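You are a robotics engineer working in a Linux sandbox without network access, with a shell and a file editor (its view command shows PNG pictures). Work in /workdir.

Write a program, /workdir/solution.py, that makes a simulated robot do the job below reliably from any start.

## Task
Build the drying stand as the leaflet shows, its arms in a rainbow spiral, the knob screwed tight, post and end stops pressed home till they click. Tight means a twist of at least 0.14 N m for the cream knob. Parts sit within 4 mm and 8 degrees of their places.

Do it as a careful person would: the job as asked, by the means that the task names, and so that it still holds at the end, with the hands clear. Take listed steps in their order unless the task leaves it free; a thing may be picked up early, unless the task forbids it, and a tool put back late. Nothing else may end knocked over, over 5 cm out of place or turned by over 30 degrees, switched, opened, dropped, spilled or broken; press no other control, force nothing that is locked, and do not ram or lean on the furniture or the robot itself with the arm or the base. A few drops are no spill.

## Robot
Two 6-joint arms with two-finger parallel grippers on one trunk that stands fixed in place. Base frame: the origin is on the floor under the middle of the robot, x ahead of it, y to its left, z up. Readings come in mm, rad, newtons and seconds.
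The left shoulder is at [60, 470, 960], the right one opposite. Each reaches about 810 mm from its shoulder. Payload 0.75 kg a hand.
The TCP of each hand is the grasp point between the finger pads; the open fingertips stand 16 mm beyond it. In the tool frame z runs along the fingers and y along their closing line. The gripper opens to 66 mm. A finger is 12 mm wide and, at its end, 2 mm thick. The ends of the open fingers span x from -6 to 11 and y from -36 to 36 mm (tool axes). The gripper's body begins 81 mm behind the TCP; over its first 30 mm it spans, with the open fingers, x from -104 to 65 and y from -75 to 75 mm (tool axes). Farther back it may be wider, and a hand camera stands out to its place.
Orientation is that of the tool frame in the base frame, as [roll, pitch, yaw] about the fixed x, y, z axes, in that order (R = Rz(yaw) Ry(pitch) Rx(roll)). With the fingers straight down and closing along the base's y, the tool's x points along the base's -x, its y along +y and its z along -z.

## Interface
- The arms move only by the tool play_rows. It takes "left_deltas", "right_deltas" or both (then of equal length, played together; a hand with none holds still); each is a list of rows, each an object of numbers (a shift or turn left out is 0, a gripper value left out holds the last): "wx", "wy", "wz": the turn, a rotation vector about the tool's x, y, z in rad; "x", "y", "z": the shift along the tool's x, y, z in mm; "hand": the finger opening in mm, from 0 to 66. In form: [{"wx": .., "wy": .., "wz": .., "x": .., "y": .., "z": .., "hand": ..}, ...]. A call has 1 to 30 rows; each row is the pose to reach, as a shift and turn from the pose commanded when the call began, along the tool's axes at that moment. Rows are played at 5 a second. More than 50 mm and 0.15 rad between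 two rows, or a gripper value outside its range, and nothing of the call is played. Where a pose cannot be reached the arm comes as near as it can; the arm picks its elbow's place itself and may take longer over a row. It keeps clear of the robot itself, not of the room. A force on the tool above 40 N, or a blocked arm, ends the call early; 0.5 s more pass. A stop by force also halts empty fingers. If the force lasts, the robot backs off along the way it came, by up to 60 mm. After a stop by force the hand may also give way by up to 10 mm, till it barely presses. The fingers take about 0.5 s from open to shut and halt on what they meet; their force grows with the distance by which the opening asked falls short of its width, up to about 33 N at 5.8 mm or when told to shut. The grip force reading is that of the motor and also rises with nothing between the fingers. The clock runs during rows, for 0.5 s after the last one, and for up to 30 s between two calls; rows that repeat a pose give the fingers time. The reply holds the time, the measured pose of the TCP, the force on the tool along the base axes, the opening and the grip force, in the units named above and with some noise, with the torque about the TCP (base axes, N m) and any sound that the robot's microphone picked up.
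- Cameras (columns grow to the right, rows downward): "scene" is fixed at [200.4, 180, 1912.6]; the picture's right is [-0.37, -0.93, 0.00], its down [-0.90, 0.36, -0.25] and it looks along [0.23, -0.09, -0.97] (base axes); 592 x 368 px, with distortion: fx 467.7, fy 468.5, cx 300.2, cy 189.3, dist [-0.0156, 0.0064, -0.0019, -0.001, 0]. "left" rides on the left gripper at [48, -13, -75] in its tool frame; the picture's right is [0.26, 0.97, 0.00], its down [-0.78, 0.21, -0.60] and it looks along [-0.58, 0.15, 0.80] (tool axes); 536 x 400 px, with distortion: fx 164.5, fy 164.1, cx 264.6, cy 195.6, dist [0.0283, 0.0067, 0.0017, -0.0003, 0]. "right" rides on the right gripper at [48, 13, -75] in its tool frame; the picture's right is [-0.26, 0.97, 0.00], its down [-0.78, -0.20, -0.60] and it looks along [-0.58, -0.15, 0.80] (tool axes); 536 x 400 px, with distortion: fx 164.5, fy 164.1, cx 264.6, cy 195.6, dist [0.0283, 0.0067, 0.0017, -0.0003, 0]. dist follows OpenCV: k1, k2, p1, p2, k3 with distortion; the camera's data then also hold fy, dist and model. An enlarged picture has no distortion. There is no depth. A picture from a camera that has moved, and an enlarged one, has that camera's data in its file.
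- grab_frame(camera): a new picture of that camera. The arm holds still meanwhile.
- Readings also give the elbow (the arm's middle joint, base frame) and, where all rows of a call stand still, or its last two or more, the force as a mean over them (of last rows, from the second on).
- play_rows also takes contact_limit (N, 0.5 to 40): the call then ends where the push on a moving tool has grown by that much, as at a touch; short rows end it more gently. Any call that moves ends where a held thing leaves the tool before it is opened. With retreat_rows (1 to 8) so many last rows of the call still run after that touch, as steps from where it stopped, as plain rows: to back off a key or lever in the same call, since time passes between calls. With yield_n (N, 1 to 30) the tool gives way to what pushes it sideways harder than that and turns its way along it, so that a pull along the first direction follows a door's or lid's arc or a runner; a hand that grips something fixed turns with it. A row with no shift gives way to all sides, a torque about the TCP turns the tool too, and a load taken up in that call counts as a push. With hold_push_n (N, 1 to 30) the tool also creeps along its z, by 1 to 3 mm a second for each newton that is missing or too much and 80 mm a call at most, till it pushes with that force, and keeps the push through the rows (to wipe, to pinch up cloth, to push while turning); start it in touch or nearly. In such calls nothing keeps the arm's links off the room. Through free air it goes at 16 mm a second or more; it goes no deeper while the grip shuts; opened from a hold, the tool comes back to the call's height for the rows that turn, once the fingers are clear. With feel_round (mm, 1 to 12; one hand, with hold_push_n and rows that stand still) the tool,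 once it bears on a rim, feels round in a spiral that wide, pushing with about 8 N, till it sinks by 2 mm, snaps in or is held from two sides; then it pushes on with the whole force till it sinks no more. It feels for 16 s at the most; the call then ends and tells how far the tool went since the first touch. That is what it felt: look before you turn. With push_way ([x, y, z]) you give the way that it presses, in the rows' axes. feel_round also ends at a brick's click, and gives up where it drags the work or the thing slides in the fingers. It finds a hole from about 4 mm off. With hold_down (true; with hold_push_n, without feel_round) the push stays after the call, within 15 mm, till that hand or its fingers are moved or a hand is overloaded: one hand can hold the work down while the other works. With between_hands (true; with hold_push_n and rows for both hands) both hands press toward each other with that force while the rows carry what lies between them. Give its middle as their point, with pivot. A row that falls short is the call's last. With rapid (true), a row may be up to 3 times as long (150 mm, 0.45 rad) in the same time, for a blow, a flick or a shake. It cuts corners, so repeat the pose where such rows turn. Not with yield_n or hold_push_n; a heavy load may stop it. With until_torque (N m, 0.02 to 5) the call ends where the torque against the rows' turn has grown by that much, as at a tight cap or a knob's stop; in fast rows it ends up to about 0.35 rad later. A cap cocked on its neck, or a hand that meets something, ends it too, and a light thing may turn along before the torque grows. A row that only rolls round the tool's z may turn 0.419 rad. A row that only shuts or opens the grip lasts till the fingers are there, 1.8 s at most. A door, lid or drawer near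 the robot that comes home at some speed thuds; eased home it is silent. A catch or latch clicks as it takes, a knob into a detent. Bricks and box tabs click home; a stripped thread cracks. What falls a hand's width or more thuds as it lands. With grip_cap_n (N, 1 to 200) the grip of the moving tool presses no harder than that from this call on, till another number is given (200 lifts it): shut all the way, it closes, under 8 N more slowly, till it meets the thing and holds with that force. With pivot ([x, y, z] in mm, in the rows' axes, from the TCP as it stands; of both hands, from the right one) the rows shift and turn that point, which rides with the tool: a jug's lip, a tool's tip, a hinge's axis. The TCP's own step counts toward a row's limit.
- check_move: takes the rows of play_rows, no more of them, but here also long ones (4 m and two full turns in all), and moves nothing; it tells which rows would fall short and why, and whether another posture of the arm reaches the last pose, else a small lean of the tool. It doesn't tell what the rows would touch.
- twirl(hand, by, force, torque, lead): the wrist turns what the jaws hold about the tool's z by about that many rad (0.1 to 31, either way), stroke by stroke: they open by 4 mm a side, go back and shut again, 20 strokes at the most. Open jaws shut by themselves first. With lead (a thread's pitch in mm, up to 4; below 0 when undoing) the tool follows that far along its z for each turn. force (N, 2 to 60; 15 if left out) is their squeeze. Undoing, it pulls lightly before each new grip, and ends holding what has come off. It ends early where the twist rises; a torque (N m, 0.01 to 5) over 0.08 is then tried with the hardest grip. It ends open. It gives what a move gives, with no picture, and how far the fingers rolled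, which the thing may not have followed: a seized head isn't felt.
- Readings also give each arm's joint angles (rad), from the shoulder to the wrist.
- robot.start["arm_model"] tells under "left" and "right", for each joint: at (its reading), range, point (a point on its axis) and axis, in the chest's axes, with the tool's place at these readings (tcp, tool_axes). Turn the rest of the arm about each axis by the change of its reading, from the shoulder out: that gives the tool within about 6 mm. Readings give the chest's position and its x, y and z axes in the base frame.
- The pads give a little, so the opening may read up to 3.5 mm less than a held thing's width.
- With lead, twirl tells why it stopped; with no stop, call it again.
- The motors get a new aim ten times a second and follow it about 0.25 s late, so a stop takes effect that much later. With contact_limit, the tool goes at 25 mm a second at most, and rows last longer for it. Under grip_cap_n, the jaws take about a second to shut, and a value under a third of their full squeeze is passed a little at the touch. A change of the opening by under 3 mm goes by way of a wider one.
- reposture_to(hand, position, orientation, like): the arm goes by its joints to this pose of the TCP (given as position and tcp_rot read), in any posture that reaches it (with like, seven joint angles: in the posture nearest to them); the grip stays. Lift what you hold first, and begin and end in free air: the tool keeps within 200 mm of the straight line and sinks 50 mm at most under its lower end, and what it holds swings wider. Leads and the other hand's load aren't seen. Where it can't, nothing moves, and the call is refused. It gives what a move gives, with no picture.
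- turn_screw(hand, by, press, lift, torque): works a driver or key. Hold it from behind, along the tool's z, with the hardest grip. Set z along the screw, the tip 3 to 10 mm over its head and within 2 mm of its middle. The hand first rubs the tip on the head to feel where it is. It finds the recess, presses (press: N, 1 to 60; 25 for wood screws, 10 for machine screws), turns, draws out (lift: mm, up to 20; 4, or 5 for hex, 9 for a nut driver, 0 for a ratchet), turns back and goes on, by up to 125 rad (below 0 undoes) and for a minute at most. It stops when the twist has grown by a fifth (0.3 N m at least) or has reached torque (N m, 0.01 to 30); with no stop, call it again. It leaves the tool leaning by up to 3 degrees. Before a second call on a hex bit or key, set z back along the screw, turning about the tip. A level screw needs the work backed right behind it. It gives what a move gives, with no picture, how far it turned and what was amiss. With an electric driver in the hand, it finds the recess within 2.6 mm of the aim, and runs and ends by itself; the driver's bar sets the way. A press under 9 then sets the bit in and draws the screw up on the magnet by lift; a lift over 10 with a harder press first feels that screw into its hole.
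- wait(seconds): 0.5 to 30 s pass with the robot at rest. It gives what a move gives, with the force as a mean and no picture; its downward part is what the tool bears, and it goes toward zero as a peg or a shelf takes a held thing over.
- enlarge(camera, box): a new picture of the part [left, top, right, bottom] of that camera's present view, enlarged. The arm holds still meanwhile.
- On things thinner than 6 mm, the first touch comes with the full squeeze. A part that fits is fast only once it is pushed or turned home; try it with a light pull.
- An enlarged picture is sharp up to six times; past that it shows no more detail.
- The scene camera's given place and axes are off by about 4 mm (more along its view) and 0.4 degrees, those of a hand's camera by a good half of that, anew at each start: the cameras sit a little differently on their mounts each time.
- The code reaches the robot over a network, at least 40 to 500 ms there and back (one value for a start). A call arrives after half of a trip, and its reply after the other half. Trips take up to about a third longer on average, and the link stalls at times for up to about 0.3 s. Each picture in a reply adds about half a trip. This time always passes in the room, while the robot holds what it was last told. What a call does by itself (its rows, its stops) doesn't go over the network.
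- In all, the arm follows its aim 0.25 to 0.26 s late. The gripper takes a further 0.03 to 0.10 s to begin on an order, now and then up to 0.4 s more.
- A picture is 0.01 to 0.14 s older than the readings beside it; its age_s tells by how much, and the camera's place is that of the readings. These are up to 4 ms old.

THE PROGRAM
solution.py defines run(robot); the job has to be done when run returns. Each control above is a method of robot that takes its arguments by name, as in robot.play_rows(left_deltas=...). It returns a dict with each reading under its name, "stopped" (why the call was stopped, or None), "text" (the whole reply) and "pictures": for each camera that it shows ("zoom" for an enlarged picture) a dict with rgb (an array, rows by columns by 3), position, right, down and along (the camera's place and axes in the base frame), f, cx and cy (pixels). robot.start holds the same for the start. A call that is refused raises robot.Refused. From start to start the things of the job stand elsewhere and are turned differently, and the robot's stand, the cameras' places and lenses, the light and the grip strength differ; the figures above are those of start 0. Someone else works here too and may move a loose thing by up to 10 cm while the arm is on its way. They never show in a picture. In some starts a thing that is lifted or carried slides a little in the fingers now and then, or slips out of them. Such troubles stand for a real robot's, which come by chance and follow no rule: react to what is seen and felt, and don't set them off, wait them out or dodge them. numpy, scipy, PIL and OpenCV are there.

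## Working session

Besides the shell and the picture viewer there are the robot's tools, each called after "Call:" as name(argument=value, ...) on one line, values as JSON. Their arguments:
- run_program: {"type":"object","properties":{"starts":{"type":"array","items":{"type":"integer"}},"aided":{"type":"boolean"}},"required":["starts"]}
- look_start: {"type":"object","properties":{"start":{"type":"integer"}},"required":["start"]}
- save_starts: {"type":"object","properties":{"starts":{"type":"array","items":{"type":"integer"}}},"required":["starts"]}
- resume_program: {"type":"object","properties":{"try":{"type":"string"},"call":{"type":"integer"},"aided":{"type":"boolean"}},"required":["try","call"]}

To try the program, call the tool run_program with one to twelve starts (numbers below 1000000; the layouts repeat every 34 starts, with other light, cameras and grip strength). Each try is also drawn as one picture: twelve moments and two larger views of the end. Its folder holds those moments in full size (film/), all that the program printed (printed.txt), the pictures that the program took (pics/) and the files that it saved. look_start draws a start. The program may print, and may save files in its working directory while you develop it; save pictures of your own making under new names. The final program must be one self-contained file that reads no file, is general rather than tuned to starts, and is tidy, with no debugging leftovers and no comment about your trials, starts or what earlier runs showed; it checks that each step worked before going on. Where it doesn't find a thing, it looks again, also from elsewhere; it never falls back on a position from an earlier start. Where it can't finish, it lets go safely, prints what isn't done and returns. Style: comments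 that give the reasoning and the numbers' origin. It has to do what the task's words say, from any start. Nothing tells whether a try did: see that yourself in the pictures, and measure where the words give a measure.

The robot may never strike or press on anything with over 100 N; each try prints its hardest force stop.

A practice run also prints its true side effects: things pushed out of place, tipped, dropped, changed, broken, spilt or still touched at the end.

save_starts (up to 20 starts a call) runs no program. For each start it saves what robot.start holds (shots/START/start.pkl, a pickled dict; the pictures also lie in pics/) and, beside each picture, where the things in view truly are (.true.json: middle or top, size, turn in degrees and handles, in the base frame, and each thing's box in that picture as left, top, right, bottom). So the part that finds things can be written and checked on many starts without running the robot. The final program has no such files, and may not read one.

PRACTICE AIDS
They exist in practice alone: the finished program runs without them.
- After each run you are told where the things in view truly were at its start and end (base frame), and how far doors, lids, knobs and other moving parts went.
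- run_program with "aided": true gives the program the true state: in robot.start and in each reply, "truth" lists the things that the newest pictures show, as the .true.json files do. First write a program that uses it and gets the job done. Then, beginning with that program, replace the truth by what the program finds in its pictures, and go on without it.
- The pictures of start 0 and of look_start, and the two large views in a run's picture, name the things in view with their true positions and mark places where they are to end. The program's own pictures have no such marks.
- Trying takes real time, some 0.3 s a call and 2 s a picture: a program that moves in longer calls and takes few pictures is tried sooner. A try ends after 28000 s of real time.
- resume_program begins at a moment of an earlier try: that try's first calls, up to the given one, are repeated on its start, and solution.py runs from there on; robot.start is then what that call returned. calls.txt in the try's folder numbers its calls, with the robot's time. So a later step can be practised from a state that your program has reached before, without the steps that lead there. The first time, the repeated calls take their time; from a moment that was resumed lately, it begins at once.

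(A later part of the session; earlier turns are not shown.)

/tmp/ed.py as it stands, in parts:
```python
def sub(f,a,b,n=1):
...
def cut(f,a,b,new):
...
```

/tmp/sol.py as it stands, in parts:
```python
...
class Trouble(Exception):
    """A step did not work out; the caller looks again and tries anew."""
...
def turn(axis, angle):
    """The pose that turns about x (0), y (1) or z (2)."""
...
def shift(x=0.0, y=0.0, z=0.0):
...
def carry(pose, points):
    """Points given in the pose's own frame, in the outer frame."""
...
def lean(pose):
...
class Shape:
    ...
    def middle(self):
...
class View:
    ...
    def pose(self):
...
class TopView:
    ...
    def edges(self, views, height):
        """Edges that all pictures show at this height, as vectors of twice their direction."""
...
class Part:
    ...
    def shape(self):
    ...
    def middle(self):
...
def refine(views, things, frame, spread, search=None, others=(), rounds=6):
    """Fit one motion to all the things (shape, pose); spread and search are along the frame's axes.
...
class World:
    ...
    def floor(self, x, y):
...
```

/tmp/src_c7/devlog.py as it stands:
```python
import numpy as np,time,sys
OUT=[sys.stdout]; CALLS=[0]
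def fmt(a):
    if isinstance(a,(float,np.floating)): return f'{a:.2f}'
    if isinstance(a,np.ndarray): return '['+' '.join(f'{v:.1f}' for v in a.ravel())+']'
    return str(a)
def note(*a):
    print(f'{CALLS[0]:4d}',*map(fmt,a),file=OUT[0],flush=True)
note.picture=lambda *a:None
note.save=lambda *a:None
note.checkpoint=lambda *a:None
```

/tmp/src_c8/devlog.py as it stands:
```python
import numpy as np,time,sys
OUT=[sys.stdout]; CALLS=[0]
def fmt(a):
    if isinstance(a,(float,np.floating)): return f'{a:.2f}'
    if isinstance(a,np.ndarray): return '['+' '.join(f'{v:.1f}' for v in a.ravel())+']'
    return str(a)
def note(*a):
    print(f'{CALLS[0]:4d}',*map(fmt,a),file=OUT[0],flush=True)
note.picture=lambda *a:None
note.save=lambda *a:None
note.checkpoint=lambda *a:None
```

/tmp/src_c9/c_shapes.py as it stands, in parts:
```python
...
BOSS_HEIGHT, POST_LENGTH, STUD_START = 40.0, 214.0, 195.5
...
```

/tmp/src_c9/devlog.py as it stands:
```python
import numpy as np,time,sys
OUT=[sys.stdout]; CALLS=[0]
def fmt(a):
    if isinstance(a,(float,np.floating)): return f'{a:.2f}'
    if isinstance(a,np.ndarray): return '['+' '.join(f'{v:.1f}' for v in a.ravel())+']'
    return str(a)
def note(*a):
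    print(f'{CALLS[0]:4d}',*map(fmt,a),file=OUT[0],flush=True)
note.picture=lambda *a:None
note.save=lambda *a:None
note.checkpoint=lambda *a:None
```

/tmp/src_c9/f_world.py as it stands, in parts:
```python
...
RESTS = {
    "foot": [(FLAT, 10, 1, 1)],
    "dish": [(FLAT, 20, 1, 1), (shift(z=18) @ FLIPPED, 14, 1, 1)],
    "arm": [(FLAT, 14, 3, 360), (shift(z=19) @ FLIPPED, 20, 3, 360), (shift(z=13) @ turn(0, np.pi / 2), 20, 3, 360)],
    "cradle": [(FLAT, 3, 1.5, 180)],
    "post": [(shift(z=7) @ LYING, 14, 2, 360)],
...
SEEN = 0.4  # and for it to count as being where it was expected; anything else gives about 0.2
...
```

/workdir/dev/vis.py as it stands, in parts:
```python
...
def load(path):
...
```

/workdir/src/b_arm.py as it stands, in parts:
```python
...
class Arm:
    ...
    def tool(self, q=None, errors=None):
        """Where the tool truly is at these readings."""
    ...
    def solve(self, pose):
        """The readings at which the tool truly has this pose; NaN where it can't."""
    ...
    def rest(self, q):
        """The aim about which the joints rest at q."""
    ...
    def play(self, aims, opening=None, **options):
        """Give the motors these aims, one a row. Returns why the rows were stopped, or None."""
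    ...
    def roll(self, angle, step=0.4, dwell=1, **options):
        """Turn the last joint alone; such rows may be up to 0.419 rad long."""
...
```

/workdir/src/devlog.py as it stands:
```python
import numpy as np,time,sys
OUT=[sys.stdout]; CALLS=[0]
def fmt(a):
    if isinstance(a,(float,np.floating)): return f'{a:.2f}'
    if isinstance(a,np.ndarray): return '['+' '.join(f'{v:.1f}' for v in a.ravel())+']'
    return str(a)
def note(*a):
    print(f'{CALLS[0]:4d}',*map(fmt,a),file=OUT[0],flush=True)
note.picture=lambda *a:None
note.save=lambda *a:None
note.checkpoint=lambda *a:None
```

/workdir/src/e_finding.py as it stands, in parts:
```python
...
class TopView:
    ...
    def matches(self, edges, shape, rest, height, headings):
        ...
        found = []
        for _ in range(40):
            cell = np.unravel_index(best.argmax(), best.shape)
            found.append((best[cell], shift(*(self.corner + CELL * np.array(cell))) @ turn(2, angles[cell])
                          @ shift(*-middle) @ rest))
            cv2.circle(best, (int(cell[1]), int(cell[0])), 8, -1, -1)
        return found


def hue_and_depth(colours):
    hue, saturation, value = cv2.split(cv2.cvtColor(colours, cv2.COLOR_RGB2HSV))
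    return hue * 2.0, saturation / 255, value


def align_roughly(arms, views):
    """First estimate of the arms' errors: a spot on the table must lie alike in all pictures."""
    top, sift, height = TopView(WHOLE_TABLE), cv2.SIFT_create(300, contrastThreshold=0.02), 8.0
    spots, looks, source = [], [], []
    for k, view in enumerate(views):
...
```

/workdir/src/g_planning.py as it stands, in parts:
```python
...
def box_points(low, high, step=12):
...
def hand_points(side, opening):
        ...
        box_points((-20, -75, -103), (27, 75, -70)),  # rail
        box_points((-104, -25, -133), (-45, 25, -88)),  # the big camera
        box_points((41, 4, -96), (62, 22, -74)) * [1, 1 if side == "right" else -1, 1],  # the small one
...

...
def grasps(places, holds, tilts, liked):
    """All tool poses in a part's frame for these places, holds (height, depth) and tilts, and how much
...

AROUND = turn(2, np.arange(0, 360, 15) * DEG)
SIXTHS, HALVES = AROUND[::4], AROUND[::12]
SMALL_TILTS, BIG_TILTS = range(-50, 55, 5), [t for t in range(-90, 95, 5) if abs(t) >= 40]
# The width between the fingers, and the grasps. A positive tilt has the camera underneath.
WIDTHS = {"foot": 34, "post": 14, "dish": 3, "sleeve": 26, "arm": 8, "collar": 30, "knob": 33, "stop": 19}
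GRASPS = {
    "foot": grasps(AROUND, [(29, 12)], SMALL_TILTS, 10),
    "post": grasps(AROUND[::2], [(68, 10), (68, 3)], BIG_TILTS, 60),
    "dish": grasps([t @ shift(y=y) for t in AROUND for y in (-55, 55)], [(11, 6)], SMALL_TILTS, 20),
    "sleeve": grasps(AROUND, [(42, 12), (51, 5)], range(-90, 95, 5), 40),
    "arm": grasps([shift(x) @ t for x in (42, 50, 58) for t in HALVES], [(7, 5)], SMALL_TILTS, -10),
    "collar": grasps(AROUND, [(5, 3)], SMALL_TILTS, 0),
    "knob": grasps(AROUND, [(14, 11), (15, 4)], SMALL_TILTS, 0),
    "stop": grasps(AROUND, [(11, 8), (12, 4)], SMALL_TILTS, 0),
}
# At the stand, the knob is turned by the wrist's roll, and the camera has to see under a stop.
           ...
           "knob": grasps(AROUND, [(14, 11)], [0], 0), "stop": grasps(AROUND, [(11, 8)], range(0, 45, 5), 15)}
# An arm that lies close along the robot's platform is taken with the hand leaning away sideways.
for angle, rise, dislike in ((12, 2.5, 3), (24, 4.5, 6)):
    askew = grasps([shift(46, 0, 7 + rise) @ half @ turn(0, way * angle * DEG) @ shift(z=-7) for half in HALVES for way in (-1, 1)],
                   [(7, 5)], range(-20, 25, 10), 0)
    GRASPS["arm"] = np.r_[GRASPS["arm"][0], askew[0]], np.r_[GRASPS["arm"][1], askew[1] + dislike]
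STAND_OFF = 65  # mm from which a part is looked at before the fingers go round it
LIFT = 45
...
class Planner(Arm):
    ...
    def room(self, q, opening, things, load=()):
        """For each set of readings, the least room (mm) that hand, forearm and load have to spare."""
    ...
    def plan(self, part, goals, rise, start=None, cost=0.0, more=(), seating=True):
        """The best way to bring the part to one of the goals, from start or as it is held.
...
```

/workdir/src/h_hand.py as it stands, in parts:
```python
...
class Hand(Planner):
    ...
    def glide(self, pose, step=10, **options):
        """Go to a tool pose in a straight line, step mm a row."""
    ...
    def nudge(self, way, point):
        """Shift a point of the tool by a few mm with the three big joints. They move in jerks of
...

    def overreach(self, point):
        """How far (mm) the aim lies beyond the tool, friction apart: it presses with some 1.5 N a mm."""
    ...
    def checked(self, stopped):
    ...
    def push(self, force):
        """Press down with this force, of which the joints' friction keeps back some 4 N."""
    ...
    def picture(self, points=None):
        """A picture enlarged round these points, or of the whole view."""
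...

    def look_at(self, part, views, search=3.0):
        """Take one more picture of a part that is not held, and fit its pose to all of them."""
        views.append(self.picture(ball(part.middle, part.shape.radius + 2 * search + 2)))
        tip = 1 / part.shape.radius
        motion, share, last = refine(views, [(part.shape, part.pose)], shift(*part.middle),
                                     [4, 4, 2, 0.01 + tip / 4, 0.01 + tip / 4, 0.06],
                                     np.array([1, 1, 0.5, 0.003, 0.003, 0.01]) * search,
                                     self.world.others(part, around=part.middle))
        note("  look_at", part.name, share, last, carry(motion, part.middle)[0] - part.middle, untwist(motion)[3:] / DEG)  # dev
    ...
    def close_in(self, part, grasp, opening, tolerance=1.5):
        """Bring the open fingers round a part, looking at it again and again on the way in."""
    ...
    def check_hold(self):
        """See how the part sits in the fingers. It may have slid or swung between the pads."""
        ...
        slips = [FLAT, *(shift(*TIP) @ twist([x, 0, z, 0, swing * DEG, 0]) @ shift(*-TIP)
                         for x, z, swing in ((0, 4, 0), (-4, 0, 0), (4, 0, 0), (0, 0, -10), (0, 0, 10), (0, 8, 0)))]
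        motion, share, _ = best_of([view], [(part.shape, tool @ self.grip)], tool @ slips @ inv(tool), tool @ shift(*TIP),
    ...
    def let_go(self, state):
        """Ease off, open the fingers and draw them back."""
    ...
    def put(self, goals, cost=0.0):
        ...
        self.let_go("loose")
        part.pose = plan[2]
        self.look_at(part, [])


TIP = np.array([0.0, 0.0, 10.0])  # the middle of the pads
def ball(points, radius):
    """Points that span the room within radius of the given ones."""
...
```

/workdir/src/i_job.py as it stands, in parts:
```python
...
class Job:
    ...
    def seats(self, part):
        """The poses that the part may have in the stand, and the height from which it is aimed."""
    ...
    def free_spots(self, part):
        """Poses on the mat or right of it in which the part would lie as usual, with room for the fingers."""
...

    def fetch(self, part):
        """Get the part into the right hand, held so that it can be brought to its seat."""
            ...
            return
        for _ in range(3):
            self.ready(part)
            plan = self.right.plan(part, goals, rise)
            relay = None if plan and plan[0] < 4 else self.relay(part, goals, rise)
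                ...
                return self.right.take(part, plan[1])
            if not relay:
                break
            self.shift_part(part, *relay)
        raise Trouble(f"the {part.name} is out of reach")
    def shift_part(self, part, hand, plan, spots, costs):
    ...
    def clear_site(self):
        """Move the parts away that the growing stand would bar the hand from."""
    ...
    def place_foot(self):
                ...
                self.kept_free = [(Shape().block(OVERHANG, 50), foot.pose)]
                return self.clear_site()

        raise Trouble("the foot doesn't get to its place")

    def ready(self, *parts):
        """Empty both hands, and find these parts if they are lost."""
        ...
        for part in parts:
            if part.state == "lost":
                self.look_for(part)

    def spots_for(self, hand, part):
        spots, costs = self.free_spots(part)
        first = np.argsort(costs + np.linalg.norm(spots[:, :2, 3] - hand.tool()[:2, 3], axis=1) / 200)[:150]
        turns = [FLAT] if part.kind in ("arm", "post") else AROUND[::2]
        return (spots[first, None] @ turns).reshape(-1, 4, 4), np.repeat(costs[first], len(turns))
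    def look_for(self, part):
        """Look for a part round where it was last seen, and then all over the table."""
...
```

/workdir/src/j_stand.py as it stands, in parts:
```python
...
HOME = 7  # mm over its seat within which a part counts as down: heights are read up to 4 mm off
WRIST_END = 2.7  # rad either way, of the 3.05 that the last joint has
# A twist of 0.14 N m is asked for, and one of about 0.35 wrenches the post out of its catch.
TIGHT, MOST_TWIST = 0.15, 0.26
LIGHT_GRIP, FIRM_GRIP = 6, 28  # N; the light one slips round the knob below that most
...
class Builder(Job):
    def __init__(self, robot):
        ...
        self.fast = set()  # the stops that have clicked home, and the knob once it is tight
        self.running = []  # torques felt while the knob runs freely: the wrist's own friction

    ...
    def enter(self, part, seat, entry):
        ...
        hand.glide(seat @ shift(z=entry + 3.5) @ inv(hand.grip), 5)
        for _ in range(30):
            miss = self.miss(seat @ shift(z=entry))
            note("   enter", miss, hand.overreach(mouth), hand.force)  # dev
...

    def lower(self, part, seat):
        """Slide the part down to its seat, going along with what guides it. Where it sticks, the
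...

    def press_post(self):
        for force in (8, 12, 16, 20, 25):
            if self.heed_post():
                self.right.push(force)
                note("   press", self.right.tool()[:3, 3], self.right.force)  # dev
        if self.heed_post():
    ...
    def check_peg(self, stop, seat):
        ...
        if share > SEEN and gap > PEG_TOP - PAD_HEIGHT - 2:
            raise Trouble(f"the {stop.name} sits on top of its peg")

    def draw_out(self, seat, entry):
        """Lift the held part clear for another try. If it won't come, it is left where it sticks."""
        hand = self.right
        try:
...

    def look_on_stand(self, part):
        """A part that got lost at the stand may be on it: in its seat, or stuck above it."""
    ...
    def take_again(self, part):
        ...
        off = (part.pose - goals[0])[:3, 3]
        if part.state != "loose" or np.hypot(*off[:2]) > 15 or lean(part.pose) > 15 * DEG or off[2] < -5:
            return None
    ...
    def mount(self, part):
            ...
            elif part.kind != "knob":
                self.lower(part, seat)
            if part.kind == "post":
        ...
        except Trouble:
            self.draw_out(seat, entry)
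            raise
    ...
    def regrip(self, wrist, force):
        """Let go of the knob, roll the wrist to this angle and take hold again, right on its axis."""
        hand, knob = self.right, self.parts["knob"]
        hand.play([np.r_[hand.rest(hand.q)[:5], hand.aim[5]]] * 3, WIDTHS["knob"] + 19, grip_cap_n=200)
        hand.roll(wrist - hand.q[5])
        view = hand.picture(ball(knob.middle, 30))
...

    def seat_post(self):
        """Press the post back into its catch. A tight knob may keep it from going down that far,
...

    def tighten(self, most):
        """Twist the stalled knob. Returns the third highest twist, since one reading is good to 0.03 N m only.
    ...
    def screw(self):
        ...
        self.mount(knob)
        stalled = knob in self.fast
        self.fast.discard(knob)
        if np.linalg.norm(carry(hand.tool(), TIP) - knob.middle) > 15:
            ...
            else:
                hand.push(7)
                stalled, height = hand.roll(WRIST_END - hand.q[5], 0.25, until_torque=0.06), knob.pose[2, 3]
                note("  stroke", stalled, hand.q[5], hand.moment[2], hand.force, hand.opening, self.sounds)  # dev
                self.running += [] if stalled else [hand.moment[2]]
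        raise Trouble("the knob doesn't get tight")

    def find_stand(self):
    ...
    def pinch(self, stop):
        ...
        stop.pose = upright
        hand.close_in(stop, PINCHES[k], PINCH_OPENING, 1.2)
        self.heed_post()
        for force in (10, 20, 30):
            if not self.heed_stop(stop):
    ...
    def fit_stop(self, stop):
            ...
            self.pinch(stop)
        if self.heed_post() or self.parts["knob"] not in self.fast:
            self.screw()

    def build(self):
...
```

View /tmp/a.png

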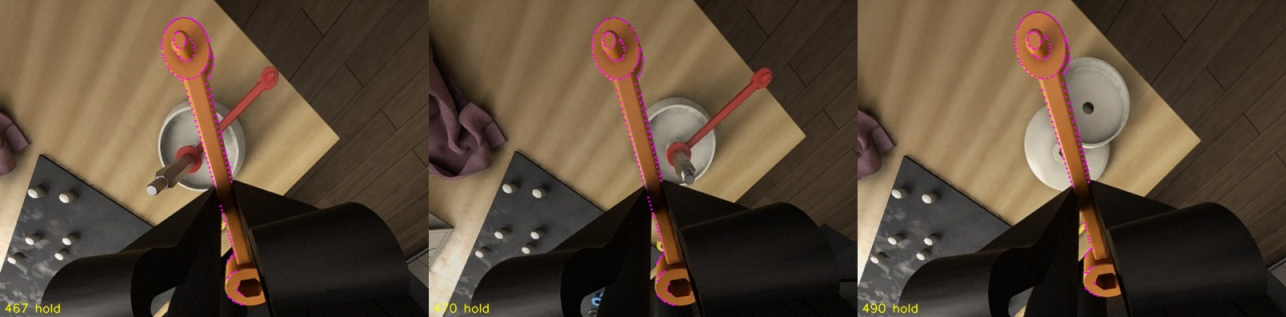

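```bash
cd /workdir; for r in $(ls runs | cut -c1-3 | uniq | head -70); do a=$(cat runs/${r}_*/log.txt 2>/dev/null | grep -c "seated"); [ $a -gt 0 ] && echo $r $a $(cat runs/${r}_*/log.txt 2>/dev/null| grep -c "TROUBLE the right hand was stopped\|sticks"); done; for f in 19 5 7 18; do grep -A30 "Traceback" runs/067_start$f/log.txt | grep -v "^ *[0-9]\|^  File\|^    " | head -3 | cut -c1-300; done; ls runs/067_start18 runs/067_start18/film
```

```text
025 2 0
026 9 0
027 1 0
028 1 0
029 1 0
036 1 0
050 1 0
051 1 0
056 6 0
058 92 4
067 93 13
runs/067_start18:
calls.txt
film
film.png
log.txt
ov
pics
printed.txt
solution.py
survey_65.pkl

runs/067_start18/film:
00_0s.png
01_22s.png
02_46s.png
03_115s.png
04_148s.png
05_187s.png
06_235s.png
07_294s.png
08_371s.png
09_516s.png
10_637s.png
11_778s.png
```

```bash
cd /workdir/dev; export PYTHONPATH=$PYTHONPATH:/workdir/src; ls ck | grep 067_start18.*pkl; cat > /tmp/t.py <<'E'
import pickle,glob,sys
from harness import *
import devlog
for f in sorted(glob.glob('/workdir/dev/ck/067_*.pkl'),key=lambda f:(f.split('_')[1],int(f.split('_')[-1][:-4]))):
    job,c=pickle.load(open(f,'rb'))
    h=job.right
    if not h.load or h.load.kind not in('arm','sleeve','dish'): continue
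    part=h.load; goals,rise=job.seats(part); plan=h.plan(part,goals,rise)
    if not plan: print(f,'noplan'); continue
    q=h.solve(plan[2]@inv(h.grip)); post=job.parts['post']
    tilt=np.degrees(np.arccos(-h.tool(q)[2,2])); 
    r=[h.room(h.solve(shift(z=z)@plan[2]@inv(h.grip)),8,[(post.shape,post.pose)])[0] for z in (0,10,30)]
    g=inv(h.grip)
    print(f.split('/')[-1],part.name,round(plan[0],1),'x',round(g[0,3]),'axis',np.round(g[:3,2],2),'toolx',np.round(g[0,0],1),'room',np.round(r,1))
E
python3 /tmp/t.py 2>&1 | grep -v "dish\|sleeve" | tail -70
```

```text
067_start18_217.pkl
067_start18_234.pkl
067_start18_282.pkl
067_start18_344.pkl
067_start18_384.pkl
067_start18_445.pkl
067_start18_465.pkl
067_start18_488.pkl
067_start18_66.pkl
Traceback (most recent call last):
  File "/tmp/t.py", line 2, in <module>
    from harness import *
ModuleNotFoundError: No module named 'harness'
```

```bash
cd /workdir/dev; export PYTHONPATH=$PYTHONPATH:/workdir/src:/workdir/dev; python3 /tmp/t.py 2>&1 | grep -v "dish\|sleeve" | tail -70
```

```text
067_start11_320.pkl red 0.1 x 59 axis [-0.26 -0.01 -0.97] toolx -1.0 room [ 5.3  8.8 12.8]
067_start11_371.pkl orange 0.3 x 60 axis [-0.49 -0.   -0.87] toolx -0.9 room [33.3 36.1 36.9]
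067_start11_401.pkl yellow 0.0 x 57 axis [ 0.11 -0.02 -0.99] toolx 1.0 room [ 6.1 14.2 17.3]
067_start11_475.pkl green 0.2 x 57 axis [ 0.02 -0.03 -1.  ] toolx 1.0 room [20.  20.8 27.9]
067_start11_486.pkl green 0.2 x 56 axis [-0.  0. -1.] toolx 1.0 room [20.9 22.2 28.9]
067_start11_515.pkl blue 0.5 x 58 axis [ 0.26 -0.04 -0.96] toolx 1.0 room [10.7 15.7 27.6]
067_start11_577.pkl purple 0.0 x 43 axis [ 0.26  0.02 -0.97] toolx -1.0 room [15.  19.5 29. ]
067_start11_589.pkl purple 0.0 x 42 axis [ 0.26  0.01 -0.97] toolx -1.0 room [14.4 18.8 28.3]
067_start14_341.pkl red 0.2 x 58 axis [-0.25  0.03 -0.97] toolx -1.0 room [ 2.5  6.2 10.1]
067_start14_397.pkl orange 0.0 x 59 axis [-0.26 -0.   -0.97] toolx 1.0 room [11.5 21.1 33.8]
067_start14_410.pkl orange 0.0 x 59 axis [-0.26 -0.   -0.97] toolx 1.0 room [11.5 21.1 33.8]
067_start14_427.pkl orange 1.8 x 65 axis [-0.44 -0.05 -0.89] toolx 0.9 room [29.1 38.  40. ]
067_start14_461.pkl yellow 0.1 x 57 axis [ 0.09  0.   -1.  ] toolx 1.0 room [ 6.1 14.6 17.8]
067_start18_384.pkl red 0.2 x 59 axis [-0.25 -0.01 -0.97] toolx -1.0 room [ 5.6  8.3 13.5]
067_start18_445.pkl orange 2.7 x 51 axis [ 0.18 -0.   -0.98] toolx 1.0 room [-0.3 -0.3  5.3]
067_start18_465.pkl orange 2.4 x 51 axis [ 0.18 -0.   -0.98] toolx 1.0 room [0.4 0.4 5.5]
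067_start18_488.pkl orange 1.8 x 50 axis [ 0.19  0.01 -0.98] toolx 1.0 room [1.6 1.6 4.8]
067_start19_373.pkl red 0.1 x 57 axis [-0.27 -0.   -0.96] toolx -1.0 room [ 4.5  7.9 12.1]
067_start19_388.pkl red 0.1 x 57 axis [-0.26  0.   -0.96] toolx -1.0 room [ 4.   7.2 11.8]
067_start19_404.pkl red 0.1 x 57 axis [-0.25  0.01 -0.97] toolx -1.0 room [ 2.7  6.  10.6]
067_start19_472.pkl orange 0.6 x 57 axis [-0.24  0.01 -0.97] toolx -1.0 room [ 5.2  9.2 26.3]
067_start19_488.pkl orange 0.7 x 57 axis [-0.25  0.   -0.97] toolx -1.0 room [ 5.8  9.6 26.4]
067_start19_506.pkl orange 2.7 x 55 axis [-0.02 -0.01 -1.  ] toolx -1.0 room [-3.4 -3.3 11.2]
067_start2_337.pkl red 0.2 x 58 axis [-0.26  0.   -0.97] toolx -1.0 room [ 4.4  8.2 11.6]
067_start2_398.pkl orange 0.3 x 60 axis [-0.16  0.02 -0.99] toolx 1.0 room [ 1.5 11.2 29.8]
067_start2_429.pkl yellow 0.0 x 51 axis [ 0.17  0.   -0.98] toolx 1.0 room [2.1 4.7 8.3]
067_start2_481.pkl green 0.3 x 58 axis [-0.07 -0.01 -1.  ] toolx 1.0 room [25.7 26.5 32.1]
067_start2_513.pkl blue 0.0 x 49 axis [-0.08 -0.01 -1.  ] toolx -1.0 room [22.2 27.3 31.4]
067_start2_566.pkl purple 0.0 x 42 axis [ 0.09  0.   -1.  ] toolx -1.0 room [19.4 22.4 28.6]
067_start5_316.pkl red 0.2 x 58 axis [-0.26  0.01 -0.97] toolx -1.0 room [ 3.9  7.5 11. ]
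067_start5_377.pkl orange 0.0 x 58 axis [-0.25 -0.01 -0.97] toolx -1.0 room [ 7.1  9.  24.3]
067_start5_393.pkl orange 0.0 x 58 axis [-0.25  0.01 -0.97] toolx -1.0 room [ 6.6  8.9 24.6]
067_start5_408.pkl orange 0.0 x 57 axis [-0.24  0.01 -0.97] toolx -1.0 room [ 4.8  6.9 23.1]
067_start5_444.pkl yellow 2.7 x 58 axis [ 0.34  0.   -0.94] toolx 0.9 room [2.4 4.  8. ]
067_start5_499.pkl green 0.1 x 58 axis [-0.26  0.01 -0.97] toolx -1.0 room [32.4 37.5 37.6]
067_start5_534.pkl blue 0.1 x 42 axis [ 0.18 -0.03 -0.98] toolx 1.0 room [ 3.1  7.4 17.3]
067_start5_591.pkl purple 0.0 x 58 axis [-0.09 -0.02 -1.  ] toolx 1.0 room [35.  37.5 40. ]
067_start6_346.pkl red 0.1 x 59 axis [-0.27 -0.   -0.96] toolx -1.0 room [ 6.6  9.9 13.9]
067_start6_406.pkl orange 0.3 x 58 axis [-0.27  0.   -0.96] toolx -1.0 room [ 8.9 13.1 29.3]
067_start6_440.pkl yellow 1.6 x 56 axis [ 0.36 -0.02 -0.93] toolx 0.9 room [-0.3  2.   6.1]
067_start6_489.pkl green 0.2 x 59 axis [-0.09 -0.01 -1.  ] toolx 1.0 room [26.9 27.9 33.3]
067_start6_509.pkl green 0.2 x 58 axis [-0.1 -0.  -1. ] toolx 1.0 room [26.7 28.  33. ]
067_start6_538.pkl blue 1.4 x 63 axis [-0.65 -0.   -0.76] toolx -0.8 room [37.7 37.7 39.2]
067_start7_310.pkl red 0.2 x 59 axis [-0.27 -0.01 -0.96] toolx -1.0 room [ 6.4  9.5 13.7]
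067_start7_368.pkl orange 0.1 x 60 axis [-0.25  0.02 -0.97] toolx -1.0 room [ 8.2 11.8 27.8]
067_start7_384.pkl orange 0.0 x 60 axis [-0.23  0.02 -0.97] toolx -1.0 room [ 6.7 11.  27.8]
067_start7_414.pkl yellow 2.5 x 58 axis [ 0.34 -0.   -0.94] toolx 0.9 room [3.  4.4 8.5]
067_start7_474.pkl green 0.4 x 54 axis [-0.06  0.07 -1.  ] toolx 1.0 room [20.8 23.  29.5]
067_start7_499.pkl green 0.4 x 54 axis [-0.08  0.05 -1.  ] toolx 1.0 room [21.9 24.  30.3]
067_start7_521.pkl green 0.3 x 52 axis [ 0.09  0.03 -1.  ] toolx 1.0 room [11.2 12.6 21.4]
067_start7_532.pkl green 0.4 x 53 axis [ 0.22  0.02 -0.97] toolx 1.0 room [ 4.8  6.8 12.4]
067_start7_598.pkl blue 0.1 x 42 axis [ 0.2   0.   -0.98] toolx 1.0 room [ 1.   5.3 15.9]
067_start7_649.pkl purple 0.0 x 57 axis [ 0.05  0.01 -1.  ] toolx 1.0 room [28.  32.2 40. ]
067_start8_366.pkl red 0.2 x 58 axis [-0.26  0.   -0.97] toolx -1.0 room [ 3.8  7.3 11.3]
067_start8_417.pkl orange 1.0 x 51 axis [-0.15  0.   -0.99] toolx 1.0 room [ 1.6 10.7 20.9]
067_start8_451.pkl yellow 3.5 x 59 axis [ 0.34  0.02 -0.94] toolx 0.9 room [3.6 4.8 8.8]
067_start8_501.pkl green 0.4 x 58 axis [ 0.04 -0.   -1.  ] toolx 1.0 room [20.5 21.  27.9]
067_start8_532.pkl blue 0.1 x 41 axis [ 0.18 -0.01 -0.98] toolx 1.0 room [ 2.9  7.4 17.1]
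```

```bash
cd /workdir/dev; export PYTHONPATH=$PYTHONPATH:/workdir/src:/workdir/dev; cat > /tmp/t.py <<'E'
import pickle,glob,sys,re
from harness import *
import devlog
rows=[]
for f in sorted(glob.glob('/workdir/dev/ck/067_*.pkl')+glob.glob('/workdir/dev/ck/058_*.pkl')):
    try: job,c=pickle.load(open(f,'rb'))
    except Exception as e: continue
    h=job.right
    if not h.load or h.load.kind not in('arm',): continue
    part=h.load; seat=PLACES[part.name]
    top=carry(h.grip@inv(seat)@PLACES['post'],[0,0,POST_LENGTH])[0]
    run='_'.join(f.split('/')[-1].split('_')[:2]); last=None; tr=''
    for l in open(f'/workdir/runs/{run}/log.txt'):
        t=l.replace('[',' ').replace(']',' ').split()
        if len(t)<2 or not t[0].isdigit() or int(t[0])<=c: continue
        if t[1]=='lower': last=t[4],t[7],t[10]
        if t[1] in('seated','TROUBLE'): tr=' '.join(t[1:6]) if t[1]=='TROUBLE' else 'ok'; break
    if top[2]<-55: rows.append((top[0],f.split('/')[-1],part.name,np.round(top),last,tr))
for r in sorted(rows,key=lambda r:r[0]): print(*r[1:])
E
python3 /tmp/t.py 2>&1 | tail -70; grep -n "^FINGER" -A12 ../src/c_shapes.py; grep -n "POST_LENGTH *=\|POST_LENGTH," ../src/c_shapes.py; grep -n '"post"\|"stud"' ../src/c_shapes.py
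```

```text
067_start14_397.pkl orange [-80.  -0. -70.] None TROUBLE the orange doesn't go
067_start14_410.pkl orange [-80.  -0. -70.] ('76.1', '-0.2', '5.4') TROUBLE the right hand was
067_start2_398.pkl orange [-73.  -2. -80.] ('-0.3', '-2.7', '7.7') ok
058_start2_360.pkl orange [-72.   2. -79.] ('-0.8', '-2.3', '9.0') ok
067_start8_417.pkl orange [-63.  -0. -81.] ('0.3', '-3.3', '6.3') ok
058_start10_368.pkl orange [-62.   1. -79.] ('-0.9', '-2.3', '5.7') ok
067_start8_501.pkl green [-56.   0. -55.] ('-0.1', '-2.9', '1.9') ok
058_start4_451.pkl green [-55.   3. -57.] ('0.1', '-3.1', '5.7') ok
067_start14_461.pkl yellow [-50.  -1. -76.] ('-2.4', '-0.7', '2.4') ok
067_start11_401.pkl yellow [-49.   1. -76.] ('-0.2', '-2.8', '4.9') ok
067_start7_532.pkl green [-39.  -4. -68.] ('-0.5', '-2.5', '8.4') ok
058_start0_422.pkl yellow [-38.   2. -76.] ('-0.5', '-2.6', '8.0') ok
067_start2_429.pkl yellow [-38.  -0. -81.] ('0.7', '-3.7', '8.4') ok
058_start3_431.pkl yellow [-35.  -1. -80.] ('0.4', '-3.6', '5.7') ok
067_start18_445.pkl orange [-34.   2. -97.] ('11.1', '-1.9', '6.1') TROUBLE the right hand was
067_start18_465.pkl orange [-34.   1. -97.] ('10.6', '-14.3', '20.8') TROUBLE the orange sticks on
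067_start18_488.pkl orange [-32.  -1. -97.] None TROUBLE the seat of the
067_start8_451.pkl yellow [-31.  -0. -87.] ('3.5', '-6.6', '14.8') ok
067_start7_414.pkl yellow [-31.  -0. -86.] ('2.5', '-5.6', '11.0') ok
058_start10_398.pkl yellow [-30.   0. -88.] ('3.5', '-6.6', '14.5') ok
067_start5_444.pkl yellow [-30.  -1. -87.] ('0.7', '-3.7', '8.8') ok
058_start0_471.pkl green [-29.  -1. -68.] ('0.5', '-3.6', '6.0') ok
058_start2_390.pkl yellow [-29.   0. -87.] ('2.8', '-5.7', '11.4') ok
058_start6_424.pkl yellow [-29.  -0. -88.] ('3.2', '-6.3', '16.3') ok
058_start4_396.pkl yellow [-29.  -0. -87.] ('3.3', '-6.3', '14.4') ok
058_start6_401.pkl yellow [-29.  -0. -87.] ('4.2', '-7.3', '14.4') TROUBLE the yellow sticks on
058_start1_442.pkl yellow [-28.   4. -86.] ('0.6', '-3.6', '14.7') ok
067_start6_440.pkl yellow [-28.   1. -85.] ('2.2', '-11.1', '18.6') ok
067_start19_506.pkl orange [ 56.  -1. -87.] ('1.4', '-4.7', '7.1') ok
067_start19_472.pkl orange [ 77.   2. -70.] ('65.1', '-16.2', '12.6') TROUBLE the right hand was
067_start19_488.pkl orange [ 77.   1. -70.] ('52.7', '-7.0', '14.2') TROUBLE the right hand was
067_start5_408.pkl orange [ 77.   3. -73.] ('0.4', '-3.4', '6.8') ok
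058_start3_395.pkl orange [ 77.   1. -70.] ('-0.8', '-2.4', '5.0') ok
067_start7_384.pkl orange [ 78.   2. -69.] ('-0.1', '-2.9', '5.5') ok
067_start5_393.pkl orange [ 78.   2. -72.] ('72.6', '0.3', '0.8') TROUBLE the right hand was
058_start6_370.pkl orange [ 78.  -1. -70.] ('-0.4', '-2.6', '6.7') ok
058_start4_365.pkl orange [ 78.  -1. -71.] ('0.0', '-2.9', '3.8') ok
067_start5_377.pkl orange [ 79.  -0. -72.] ('45.1', '-7.1', '4.7') TROUBLE the right hand was
067_start6_406.pkl orange [ 79.  -1. -67.] ('-0.2', '-3.8', '8.5') ok
067_start7_368.pkl orange [ 79.   1. -69.] ('59.2', '-9.2', '13.3') TROUBLE the right hand was
058_start10_317.pkl red [ 81.   2. -90.] ('0.2', '-3.8', '5.0') ok
058_start2_298.pkl red [ 82.  -0. -91.] ('0.8', '-3.5', '8.0') ok
058_start6_320.pkl red [ 82.   4. -93.] ('-0.4', '-2.8', '9.4') ok
067_start19_404.pkl red [ 82.   3. -88.] ('0.9', '-4.0', '3.9') ok
058_start4_312.pkl red [ 82.   0. -89.] ('-0.2', '-2.9', '7.1') ok
058_start3_341.pkl red [ 82.  -0. -90.] ('0.1', '-3.8', '6.6') ok
067_start14_341.pkl red [ 82.   2. -89.] ('0.5', '-4.8', '3.8') ok
058_start0_338.pkl red [ 82.  -1. -87.] ('-0.1', '-2.8', '2.4') ok
058_start5_311.pkl red [ 83.   2. -89.] ('-0.8', '-2.0', '9.0') ok
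067_start19_388.pkl red [ 83.   1. -87.] ('67.4', '-7.9', '3.5') TROUBLE the right hand was
067_start8_366.pkl red [ 83.   1. -88.] ('0.2', '-3.9', '8.0') ok
058_start1_358.pkl red [ 83.  -1. -89.] ('-1.0', '-1.8', '5.7') ok
067_start18_384.pkl red [ 84.  -0. -86.] ('-0.5', '-3.2', '6.6') ok
067_start19_373.pkl red [ 84.  -0. -87.] ('88.5', '-2.3', '2.1') TROUBLE the right hand was
067_start5_316.pkl red [ 84.   2. -88.] ('-1.6', '-2.9', '10.3') ok
067_start11_320.pkl red [ 84.  -2. -87.] ('0.1', '-4.3', '6.6') ok
067_start2_337.pkl red [ 84.   0. -88.] ('0.7', '-3.7', '8.0') ok
067_start7_310.pkl red [ 85.   0. -86.] ('-0.8', '-2.1', '6.5') ok
067_start6_346.pkl red [ 86.  -0. -86.] ('0.2', '-3.2', '8.5') ok
128:FINGER = np.array([(17.5, -7.5, 8.5, 3.2), (-30, -22, 16.5, 22.5), (-38, -25, 18, 24), (-41, -26, 24.5, 25),
129-                   (-49, -28, 28, 25.5), (-57, -24, 25, 25.5), (-76, -19, 22, 25.5)])
130-
131-
132-def finger_points(sections, opening):
133-    """Points round these sections of a finger. Its pad slopes by 4 degrees: shut, only the tips touch."""
134-    return np.array([(x, opening / 2 + y, z) for z, back, front, thick in sections
135-                     for x in (back, 0, front) for y in (0.06 * (16 - z) - 0.3, thick)])
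136-
137-
138-def fingers_shape(opening):
139-    shape = Shape()
140-    for corners in (finger_points(FINGER[:3], opening), finger_points(FINGER[2:], opening)):
147:BOSS_HEIGHT, POST_LENGTH, STUD_START = 40.0, 214.0, 195.5
175:    "post": Shape().turned([(0, 0), (5.7, 0), (7, 2), (7, 189), (4.2, STUD_START), (0, STUD_START)], hexagon=True)
177:    "stud": Shape().turned(STUD, smooth=[1]),
```

```bash
cd /workdir; grep -h REFUSED runs/05*/log.txt runs/06*/log.txt | cut -c1-260 | head; grep -l REFUSED runs/05*/log.txt runs/06*/log.txt; cp -r src /tmp/src_c10; cat > /tmp/e.py <<'E'
from ed import *
# 1 ---- planning
sub('g_planning.py','''box_points((-104, -25, -133), (-45, 25, -88)),  # the big camera''','''box_points((-104, -25, -133), (-20, 25, -88)),  # the big camera on its bracket''')
sub('g_planning.py','''    "arm": grasps([shift(x) @ t for x in (42, 50, 58) for t in HALVES], [(7, 5)], SMALL_TILTS, -10),
''','''    "arm": ON_BAR,
''')
sub('g_planning.py','''    "knob": grasps(AROUND, [(14, 11), (15, 4)], SMALL_TILTS, 0),
    "stop": grasps(AROUND, [(11, 8), (12, 4)], SMALL_TILTS, 0),
''','''    "knob": grasps(AROUND, [(14, 11), (15, 4)], [*SMALL_TILTS, *LEVEL_TILTS], 0),
    "stop": grasps(AROUND, [(11, 8), (12, 4)], [*SMALL_TILTS, *LEVEL_TILTS], 0),
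''')
sub('g_planning.py','''# The width between the fingers, and the grasps.''','''LEVEL_TILTS = -90, -70, 70, 90  # for a small part that has toppled
ON_BAR = grasps([shift(x) @ half for x in (42, 50, 58) for half in HALVES], [(7, 5)], SMALL_TILTS, -10)
# The width between the fingers, and the grasps.''')
cut('g_planning.py','''# An arm that lies close along the robot's platform''','''STAND_OFF = 65''','''# An arm that lies close along the robot's platform is taken with the hand leaning away sideways.
GRASPS["arm"] = tuple(map(np.concatenate, zip(ON_BAR, askew(12 * DEG, 2.5, 3), askew(24 * DEG, 4.5, 6))))
''')
sub('g_planning.py','''AROUND = turn(2, np.arange(0, 360, 15) * DEG)
''','''def askew(angle, rise, dislike):
    """Grasps on an arm's bar with the hand leaning sideways, so much higher up as that takes."""
    places = [shift(46, 0, 7 + rise) @ half @ turn(0, way * angle) @ shift(z=-7) for half in HALVES for way in (-1, 1)]
    poses, dislikes = grasps(places, [(7, 5)], range(-20, 25, 10), 0)
    return poses, dislikes + dislike


AROUND = turn(2, np.arange(0, 360, 15) * DEG)
''')
# 2 ---- hand
sub('h_hand.py','''    def look_at(self, part, views, search=3.0):
        """Take one more picture of a part that is not held, and fit its pose to all of them."""
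        views.append(self.picture(ball(part.middle, part.shape.radius + 2 * search + 2)))
        tip = 1 / part.shape.radius
        motion, share, last = refine(views, [(part.shape, part.pose)], shift(*part.middle),
                                     [4, 4, 2, 0.01 + tip / 4, 0.01 + tip / 4, 0.06],
                                     np.array([1, 1, 0.5, 0.003, 0.003, 0.01]) * search,
''','''    def look_at(self, part, views, search=3.0, flat=False):
        """Take one more picture of a part that is not held, and fit its pose to all of them.
        One picture tells little of height and lean; a part known to lie flat keeps them."""
        views.append(self.picture(ball(part.middle, part.shape.radius + 2 * search + 2)))
        tip, free = 0.01 + 0.25 / part.shape.radius, np.array([1, 1, 0.1, 0.1, 0.1, 1]) if flat else 1
        motion, share, last = refine(views, [(part.shape, part.pose)], shift(*part.middle),
                                     np.array([4, 4, 2, tip, tip, 0.06]) * free,
                                     np.array([1, 1, 0.5, 0.003, 0.003, 0.01]) * free * search,
''')
sub('h_hand.py','''        part.pose = plan[2]
        self.look_at(part, [])
''','''        part.pose = plan[2]
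        self.look_at(part, [], flat=True)
''')
sub('h_hand.py','''((0, 4, 0), (-4, 0, 0), (4, 0, 0), (0, 0, -10), (0, 0, 10), (0, 8, 0)))]''','''((0, 4, 0), (-4, 0, 0), (4, 0, 0), (0, 0, -10), (0, 0, 10), (0, 8, 0),
                                             (0, 0, -22), (0, 0, 22)))]''')
sub('h_hand.py','''    def overreach(self, point):''','''    def centre(self, pose):
        """Bring the open fingers evenly round what they are to close on, and ease the joints."""
        across = self.tool()[:3, 1]
        for _ in range(6):
            miss = (carry(pose, TIP) - carry(self.tool(), TIP))[0] @ across
            note("   centre", miss, self.force)  # dev
            if abs(miss) < 0.45:
                break
            self.nudge(miss * across, TIP)
        self.checked(self.play([self.aim + self.lag(self.q, self.force, TIP)]))
        note("   centred", (carry(pose, TIP) - carry(self.tool(), TIP))[0] @ across, self.force)  # dev

    def overreach(self, point):''')
# 3 ---- job
sub('i_job.py','''    def fetch(self, part):''','''    def turn_round(self, part):
        """The like for a toppled part that can't be stood up from where it lies: it is first laid
        with its top towards the right shoulder, at an easy reach."""
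        spots, costs = self.free_spots(part)
        x, y = (SHOULDER["right"][:2] - spots[:, :2, 3]).T
        spots = spots @ turn(2, np.arctan2(y, x)) @ shift(-part.shape.middle[2]) @ RESTS[part.kind][-1][0]
        costs = costs + ((np.hypot(x, y) - 560) / 60) ** 2
        first = np.argsort(costs)[:12]
        tried, weights = (spots[first, None] @ AROUND).reshape(-1, 4, 4), np.repeat(costs[first], len(AROUND))
        for hand in self.hands:
            plan = hand.plan(part, tried, LIFT, cost=weights, seating=False)
            if plan:
                return hand, plan, tried, weights
        return None

    def fetch(self, part):''')
sub('i_job.py','''        for _ in range(3):
            self.ready(part)
            plan = self.right.plan(part, goals, rise)''','''        for _ in range(4):
            self.ready(part)
            plan = self.right.plan(part, goals, rise)''')
sub('i_job.py','''            if not relay:
                break
            self.shift_part(part, *relay)''','''            if not relay and part.kind in ("sleeve", "knob", "stop") and lean(part.pose) > 45 * DEG:
                relay = self.turn_round(part)
            if not relay:
                break
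            self.shift_part(part, *relay)''')
sub('i_job.py','''            if part.state == "lost":
                self.look_for(part)

''','''            if part.state == "lost":
                self.look_for(part)
            if part.kind != "foot":  # seen sunk in the table, a part would seem to leave the fingers no room
                x, y, z = carry(part.pose, part.shape.edges[:, :3]).T
                part.pose = shift(z=max(np.max(self.world.floor(x, y) - z), 0)) @ part.pose

''')
sub('i_job.py','''                return self.clear_site()

        raise''','''                return self.clear_site()
        raise''')
# 4 ---- stand
cut('j_stand.py','''    def lower(self, part, seat):''','''    def press_post(self):''','''    def guide(self, seat, height):
        """Move the threaded part, level, to this height over its seat, half giving way to what guides it."""
        hand = self.right
        try:
            hand.glide(shift(*self.miss(seat)[:2] / 2, height) @ seat @ inv(hand.grip), 5, free=False, contact_limit=18)
        except Trouble:
            if not hand.load:
                raise

    def lower(self, part, seat, entry):
        """Slide the part down to its seat. Held back, an arm swings in the fingers and locks on the
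        post, so it is watched and set level again. What sticks where the hexagons meet is also turned."""
        hand, way, swings, turned = self.right, 12, [0, 5 * DEG, -5 * DEG, 10 * DEG, -10 * DEG], seat
        while True:
            goal = max(self.miss(seat)[2] - way, -3)
            self.guide(turned, goal)
            if part.kind == "arm" or self.miss(seat)[2] > goal + 6:
                hand.check_hold()
            note("   lower", self.miss(seat), hand.overreach(hand.grip[:3, 3]), hand.force)  # dev
            height = self.miss(seat)[2]
            if height < (HOME if goal < 0 else HOME / 2):
                return
            way = 14 if height > entry - TAPER else 35
            if height > goal + 0.2 * way + 4:
                if not swings:
                    raise Trouble(f"the {part.name} sticks on its way down")
                swing, way = swings.pop(0), 14
                turned = seat @ turn(2, swing) if height > entry - TAPER - 4 else turned
                self.guide(turned, height + 3)

''')
sub('j_stand.py','''WRIST_END = 2.7''','''TAPER = 25  # mm from the post's top to where its hexagon is full
WRIST_END = 2.7''')
sub('j_stand.py','''self.lower(part, seat)''','''self.lower(part, seat, entry)''')
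sub('j_stand.py','''            raise Trouble(f"the {stop.name} sits on top of its peg")
''','''            raise Trouble(f"the {stop.name} sits on top of its peg")
        if share < SEEN - 0.1 and stop not in self.doubted:  # once only, as the light may be at fault
            self.doubted.add(stop)
            raise Trouble(f"the peg is not to be seen under the {stop.name}")
''')
sub('j_stand.py','''        self.running = []''','''        self.doubted = set()  # stops that were lifted off again because their peg was not seen
        self.running = []''')
cut('j_stand.py','''    def draw_out(self, seat, entry):''','''    def look_on_stand''','''    def draw_out(self, part, seat, entry):
        """Lift the held part clear for another try. Stuck on the hexagon it would pull the post
        out, so there it is let go, to slide on by itself or be taken anew."""
        hand, depth = self.right, entry - self.miss(seat)[2]
        if hand.load and (depth < TAPER + 4 or part.kind == "post"):
            with contextlib.suppress(Trouble):
                return hand.glide(shift(z=max(depth + 12, 0)) @ hand.tool(), 6, free=False)
        if hand.load:
            hand.play([hand.rest(hand.q)])
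            hand.let_go("loose")

''')
sub('j_stand.py','''self.draw_out(seat, entry)''','''self.draw_out(part, seat, entry)''')
sub('j_stand.py','''lean(part.pose) > 15 * DEG or off[2] < -5''','''lean(part.pose) > 30 * DEG or off[2] < -5''')
sub('j_stand.py','''        """Let go of the knob, roll the wrist to this angle and take hold again, right on its axis."""
        hand, knob = self.right, self.parts["knob"]
        hand.play([np.r_[hand.rest(hand.q)[:5], hand.aim[5]]] * 3, WIDTHS["knob"] + 19, grip_cap_n=200)
''','''        """Roll the open fingers to this angle of the wrist and take hold of the knob, right on its axis."""
        hand, knob = self.right, self.parts["knob"]
''')
cut('j_stand.py','''    def seat_post(self):''','''    def tighten(self''','''    def seat_post(self, undo):
        """Undo the knob by this angle and press the post back into its catch. A tight knob may keep it
        from going down that far, and is then undone further, bit by bit. Returns whether it was undone."""
        hand = self.right
        self.regrip(2.5, FIRM_GRIP)
        if undo:
            hand.roll(-undo)
        for step in range(14):
            hand.push(16 + step / 2)
            note("   reseat", hand.force, self.sounds)  # dev
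            if not self.heed_post():
                break
            hand.roll(-0.3)
        self.post_out = False  # five times the force that the catch needs: with no click, it was in
        return undo or step

''')
cut('j_stand.py','''        for _ in range(30):
            if self.heed_post() and self.seat_post():''','''            else:
                hand.push(7)''','''        for _ in range(40):
            hand.play([np.r_[hand.rest(hand.q)[:5], hand.aim[5]]] * 3, WIDTHS["knob"] + 19, grip_cap_n=200)
            if self.heed_post():
                # Where it came out only as the hand let up, the knob has run on too far.
                stalled = not self.seat_post(0.6 * pressed) and stalled
                tight, pressed, height = False, True, np.inf
                continue
            if tight:
                self.fast.add(knob)
                return hand.glide(hand.tool() @ shift(z=-40), 8)
            self.regrip(-WRIST_END, LIGHT_GRIP)
            if stalled or knob.pose[2, 3] > height - 0.4:  # a stroke brings 1.07 mm
                twist = self.tighten(most)
                pressed = not self.heed_post()
                tight, stalled, height = twist >= TIGHT, twist > 0.05, np.inf
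                most += 0.03 * (stalled and pressed and not tight)
''')
sub('j_stand.py','''                self.running += [] if stalled else [hand.moment[2]]
''','''                self.running += [] if stalled else [hand.moment[2]]
                pressed = False
''')
sub('j_stand.py','''        stalled = knob in self.fast
''','''        stalled, tight, pressed = knob in self.fast, False, False
''')
sub('j_stand.py','''        hand.close_in(stop, PINCHES[k], PINCH_OPENING, 1.2)
''','''        hand.close_in(stop, PINCHES[k], PINCH_OPENING, 1.2)
        hand.centre(stop.pose @ PINCHES[k])
''')
sub('j_stand.py','''        if self.heed_post() or self.parts["knob"] not in self.fast:
            self.screw()
''','''        if self.heed_post():
            self.strained = True
''')
E
sed -n 1,40p /tmp/ed.py; grep -n "snap\|pop" runs/067_start11/log.txt | cut -c1-80 | head -40
```

```text
  13 REFUSED check_move row 22 goes too far
  14 REFUSED check_move row 13 goes too far
  15 REFUSED check_move row 15 goes too far
  27 REFUSED check_move row 16 goes too far
  43 REFUSED check_move row 16 goes too far
 496 REFUSED play_rows row 1 steps farther than a row can; nothing moved
 326 REFUSED play_rows row 1 steps farther than a row can; nothing moved
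 872 REFUSED play_rows row 1 steps farther than a row can; nothing moved
 900 REFUSED play_rows row 1 steps farther than a row can; nothing moved
runs/066_start6/log.txt
runs/067_start18/log.txt
runs/067_start19/log.txt
runs/067_start5/log.txt
runs/067_start7/log.txt
def sub(f,a,b,n=1):
    f='/workdir/src/'+f; s=open(f).read(); assert a in s,(f,a); open(f,'w').write(s.replace(a,b,n))
def cut(f,a,b,new):
    f='/workdir/src/'+f; s=open(f).read(); i=s.index(a); j=s.index(b,i+1) if b else len(s); open(f,'w').write(s[:i]+new+s[j:])
203: 203 REPLY  heard: snap
839: 732 REPLY stopped in row 19 (right hand): the torque grew by the amount ask
840: 732   stroke True 1.31 -0.05 [0.5 -0.6 1.0] 31.60 ['pop']
845: 739 REPLY  heard: snap
846: 740    reseat [-3.1 0.9 16.2] ['snap']
861: 761 REPLY  heard: pop
868: 771 REPLY  heard: snap
869: 772    reseat [-3.5 0.5 19.0] ['snap']
874: 780 REPLY stopped in row 3 (right hand): the torque grew by the amount aske
875: 780   stroke True -2.15 -0.09 [-1.2 0.7 1.2] 31.30 ['pop']
884: 794 REPLY  heard: snap
885: 795    reseat [1.9 -0.6 19.1] ['snap']
890: 803 REPLY stopped in row 9 (right hand): the torque grew by the amount aske
891: 803   stroke True -0.86 -0.07 [-0.9 1.0 -0.9] 31.30 ['pop']
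902: 821 REPLY  heard: snap
903: 822    reseat [0.2 0.1 22.7] ['snap']
909: 831 REPLY stopped in row 18 (right hand): the torque grew by the amount ask
910: 831   stroke True 1.20 -0.07 [0.5 0.7 -0.1] 30.20 ['pop']
926: 856 REPLY  heard: snap
927: 857    reseat [-2.6 1.3 21.8] ['snap']
932: 863 REPLY  heard: pop
933: 864 REPLY  heard: snap
935: 865   stroke True -0.36 -0.16 [1.2 -0.9 0.7] 31.60 ['pop', 'snap']
994: 924 REPLY  heard: snap
995: 924   pinched 33.10 [1.6 0.9 -2.7] ['snap']
1044: 967 REPLY  heard: snap
1045: 967   pinched 33.90 [1.4 1.2 -2.4] ['snap']
1088:1004 REPLY  heard: snap
1089:1004   pinched 33.60 [0.1 -1.2 -3.0] ['snap']
1136:1046 REPLY  heard: snap, pop
1137:1046   pinched 33.10 [-0.6 0.6 1.7] ['snap', 'pop']
1156:1072 REPLY  heard: snap
1157:1073    reseat [-2.0 0.9 19.2] ['snap']
1161:1079 REPLY  heard: pop
1163:1080   stroke True -2.18 -0.05 [-0.1 0.0 1.1] 31.60 ['pop']
1169:1088 REPLY  heard: snap
1170:1089    reseat [1.1 -0.3 18.3] ['snap']
1266:1182 REPLY  heard: snap
1267:1182   pinched 33.60 [2.0 -3.0 -1.6] ['snap']
1318:1222 REPLY  heard: snap
```

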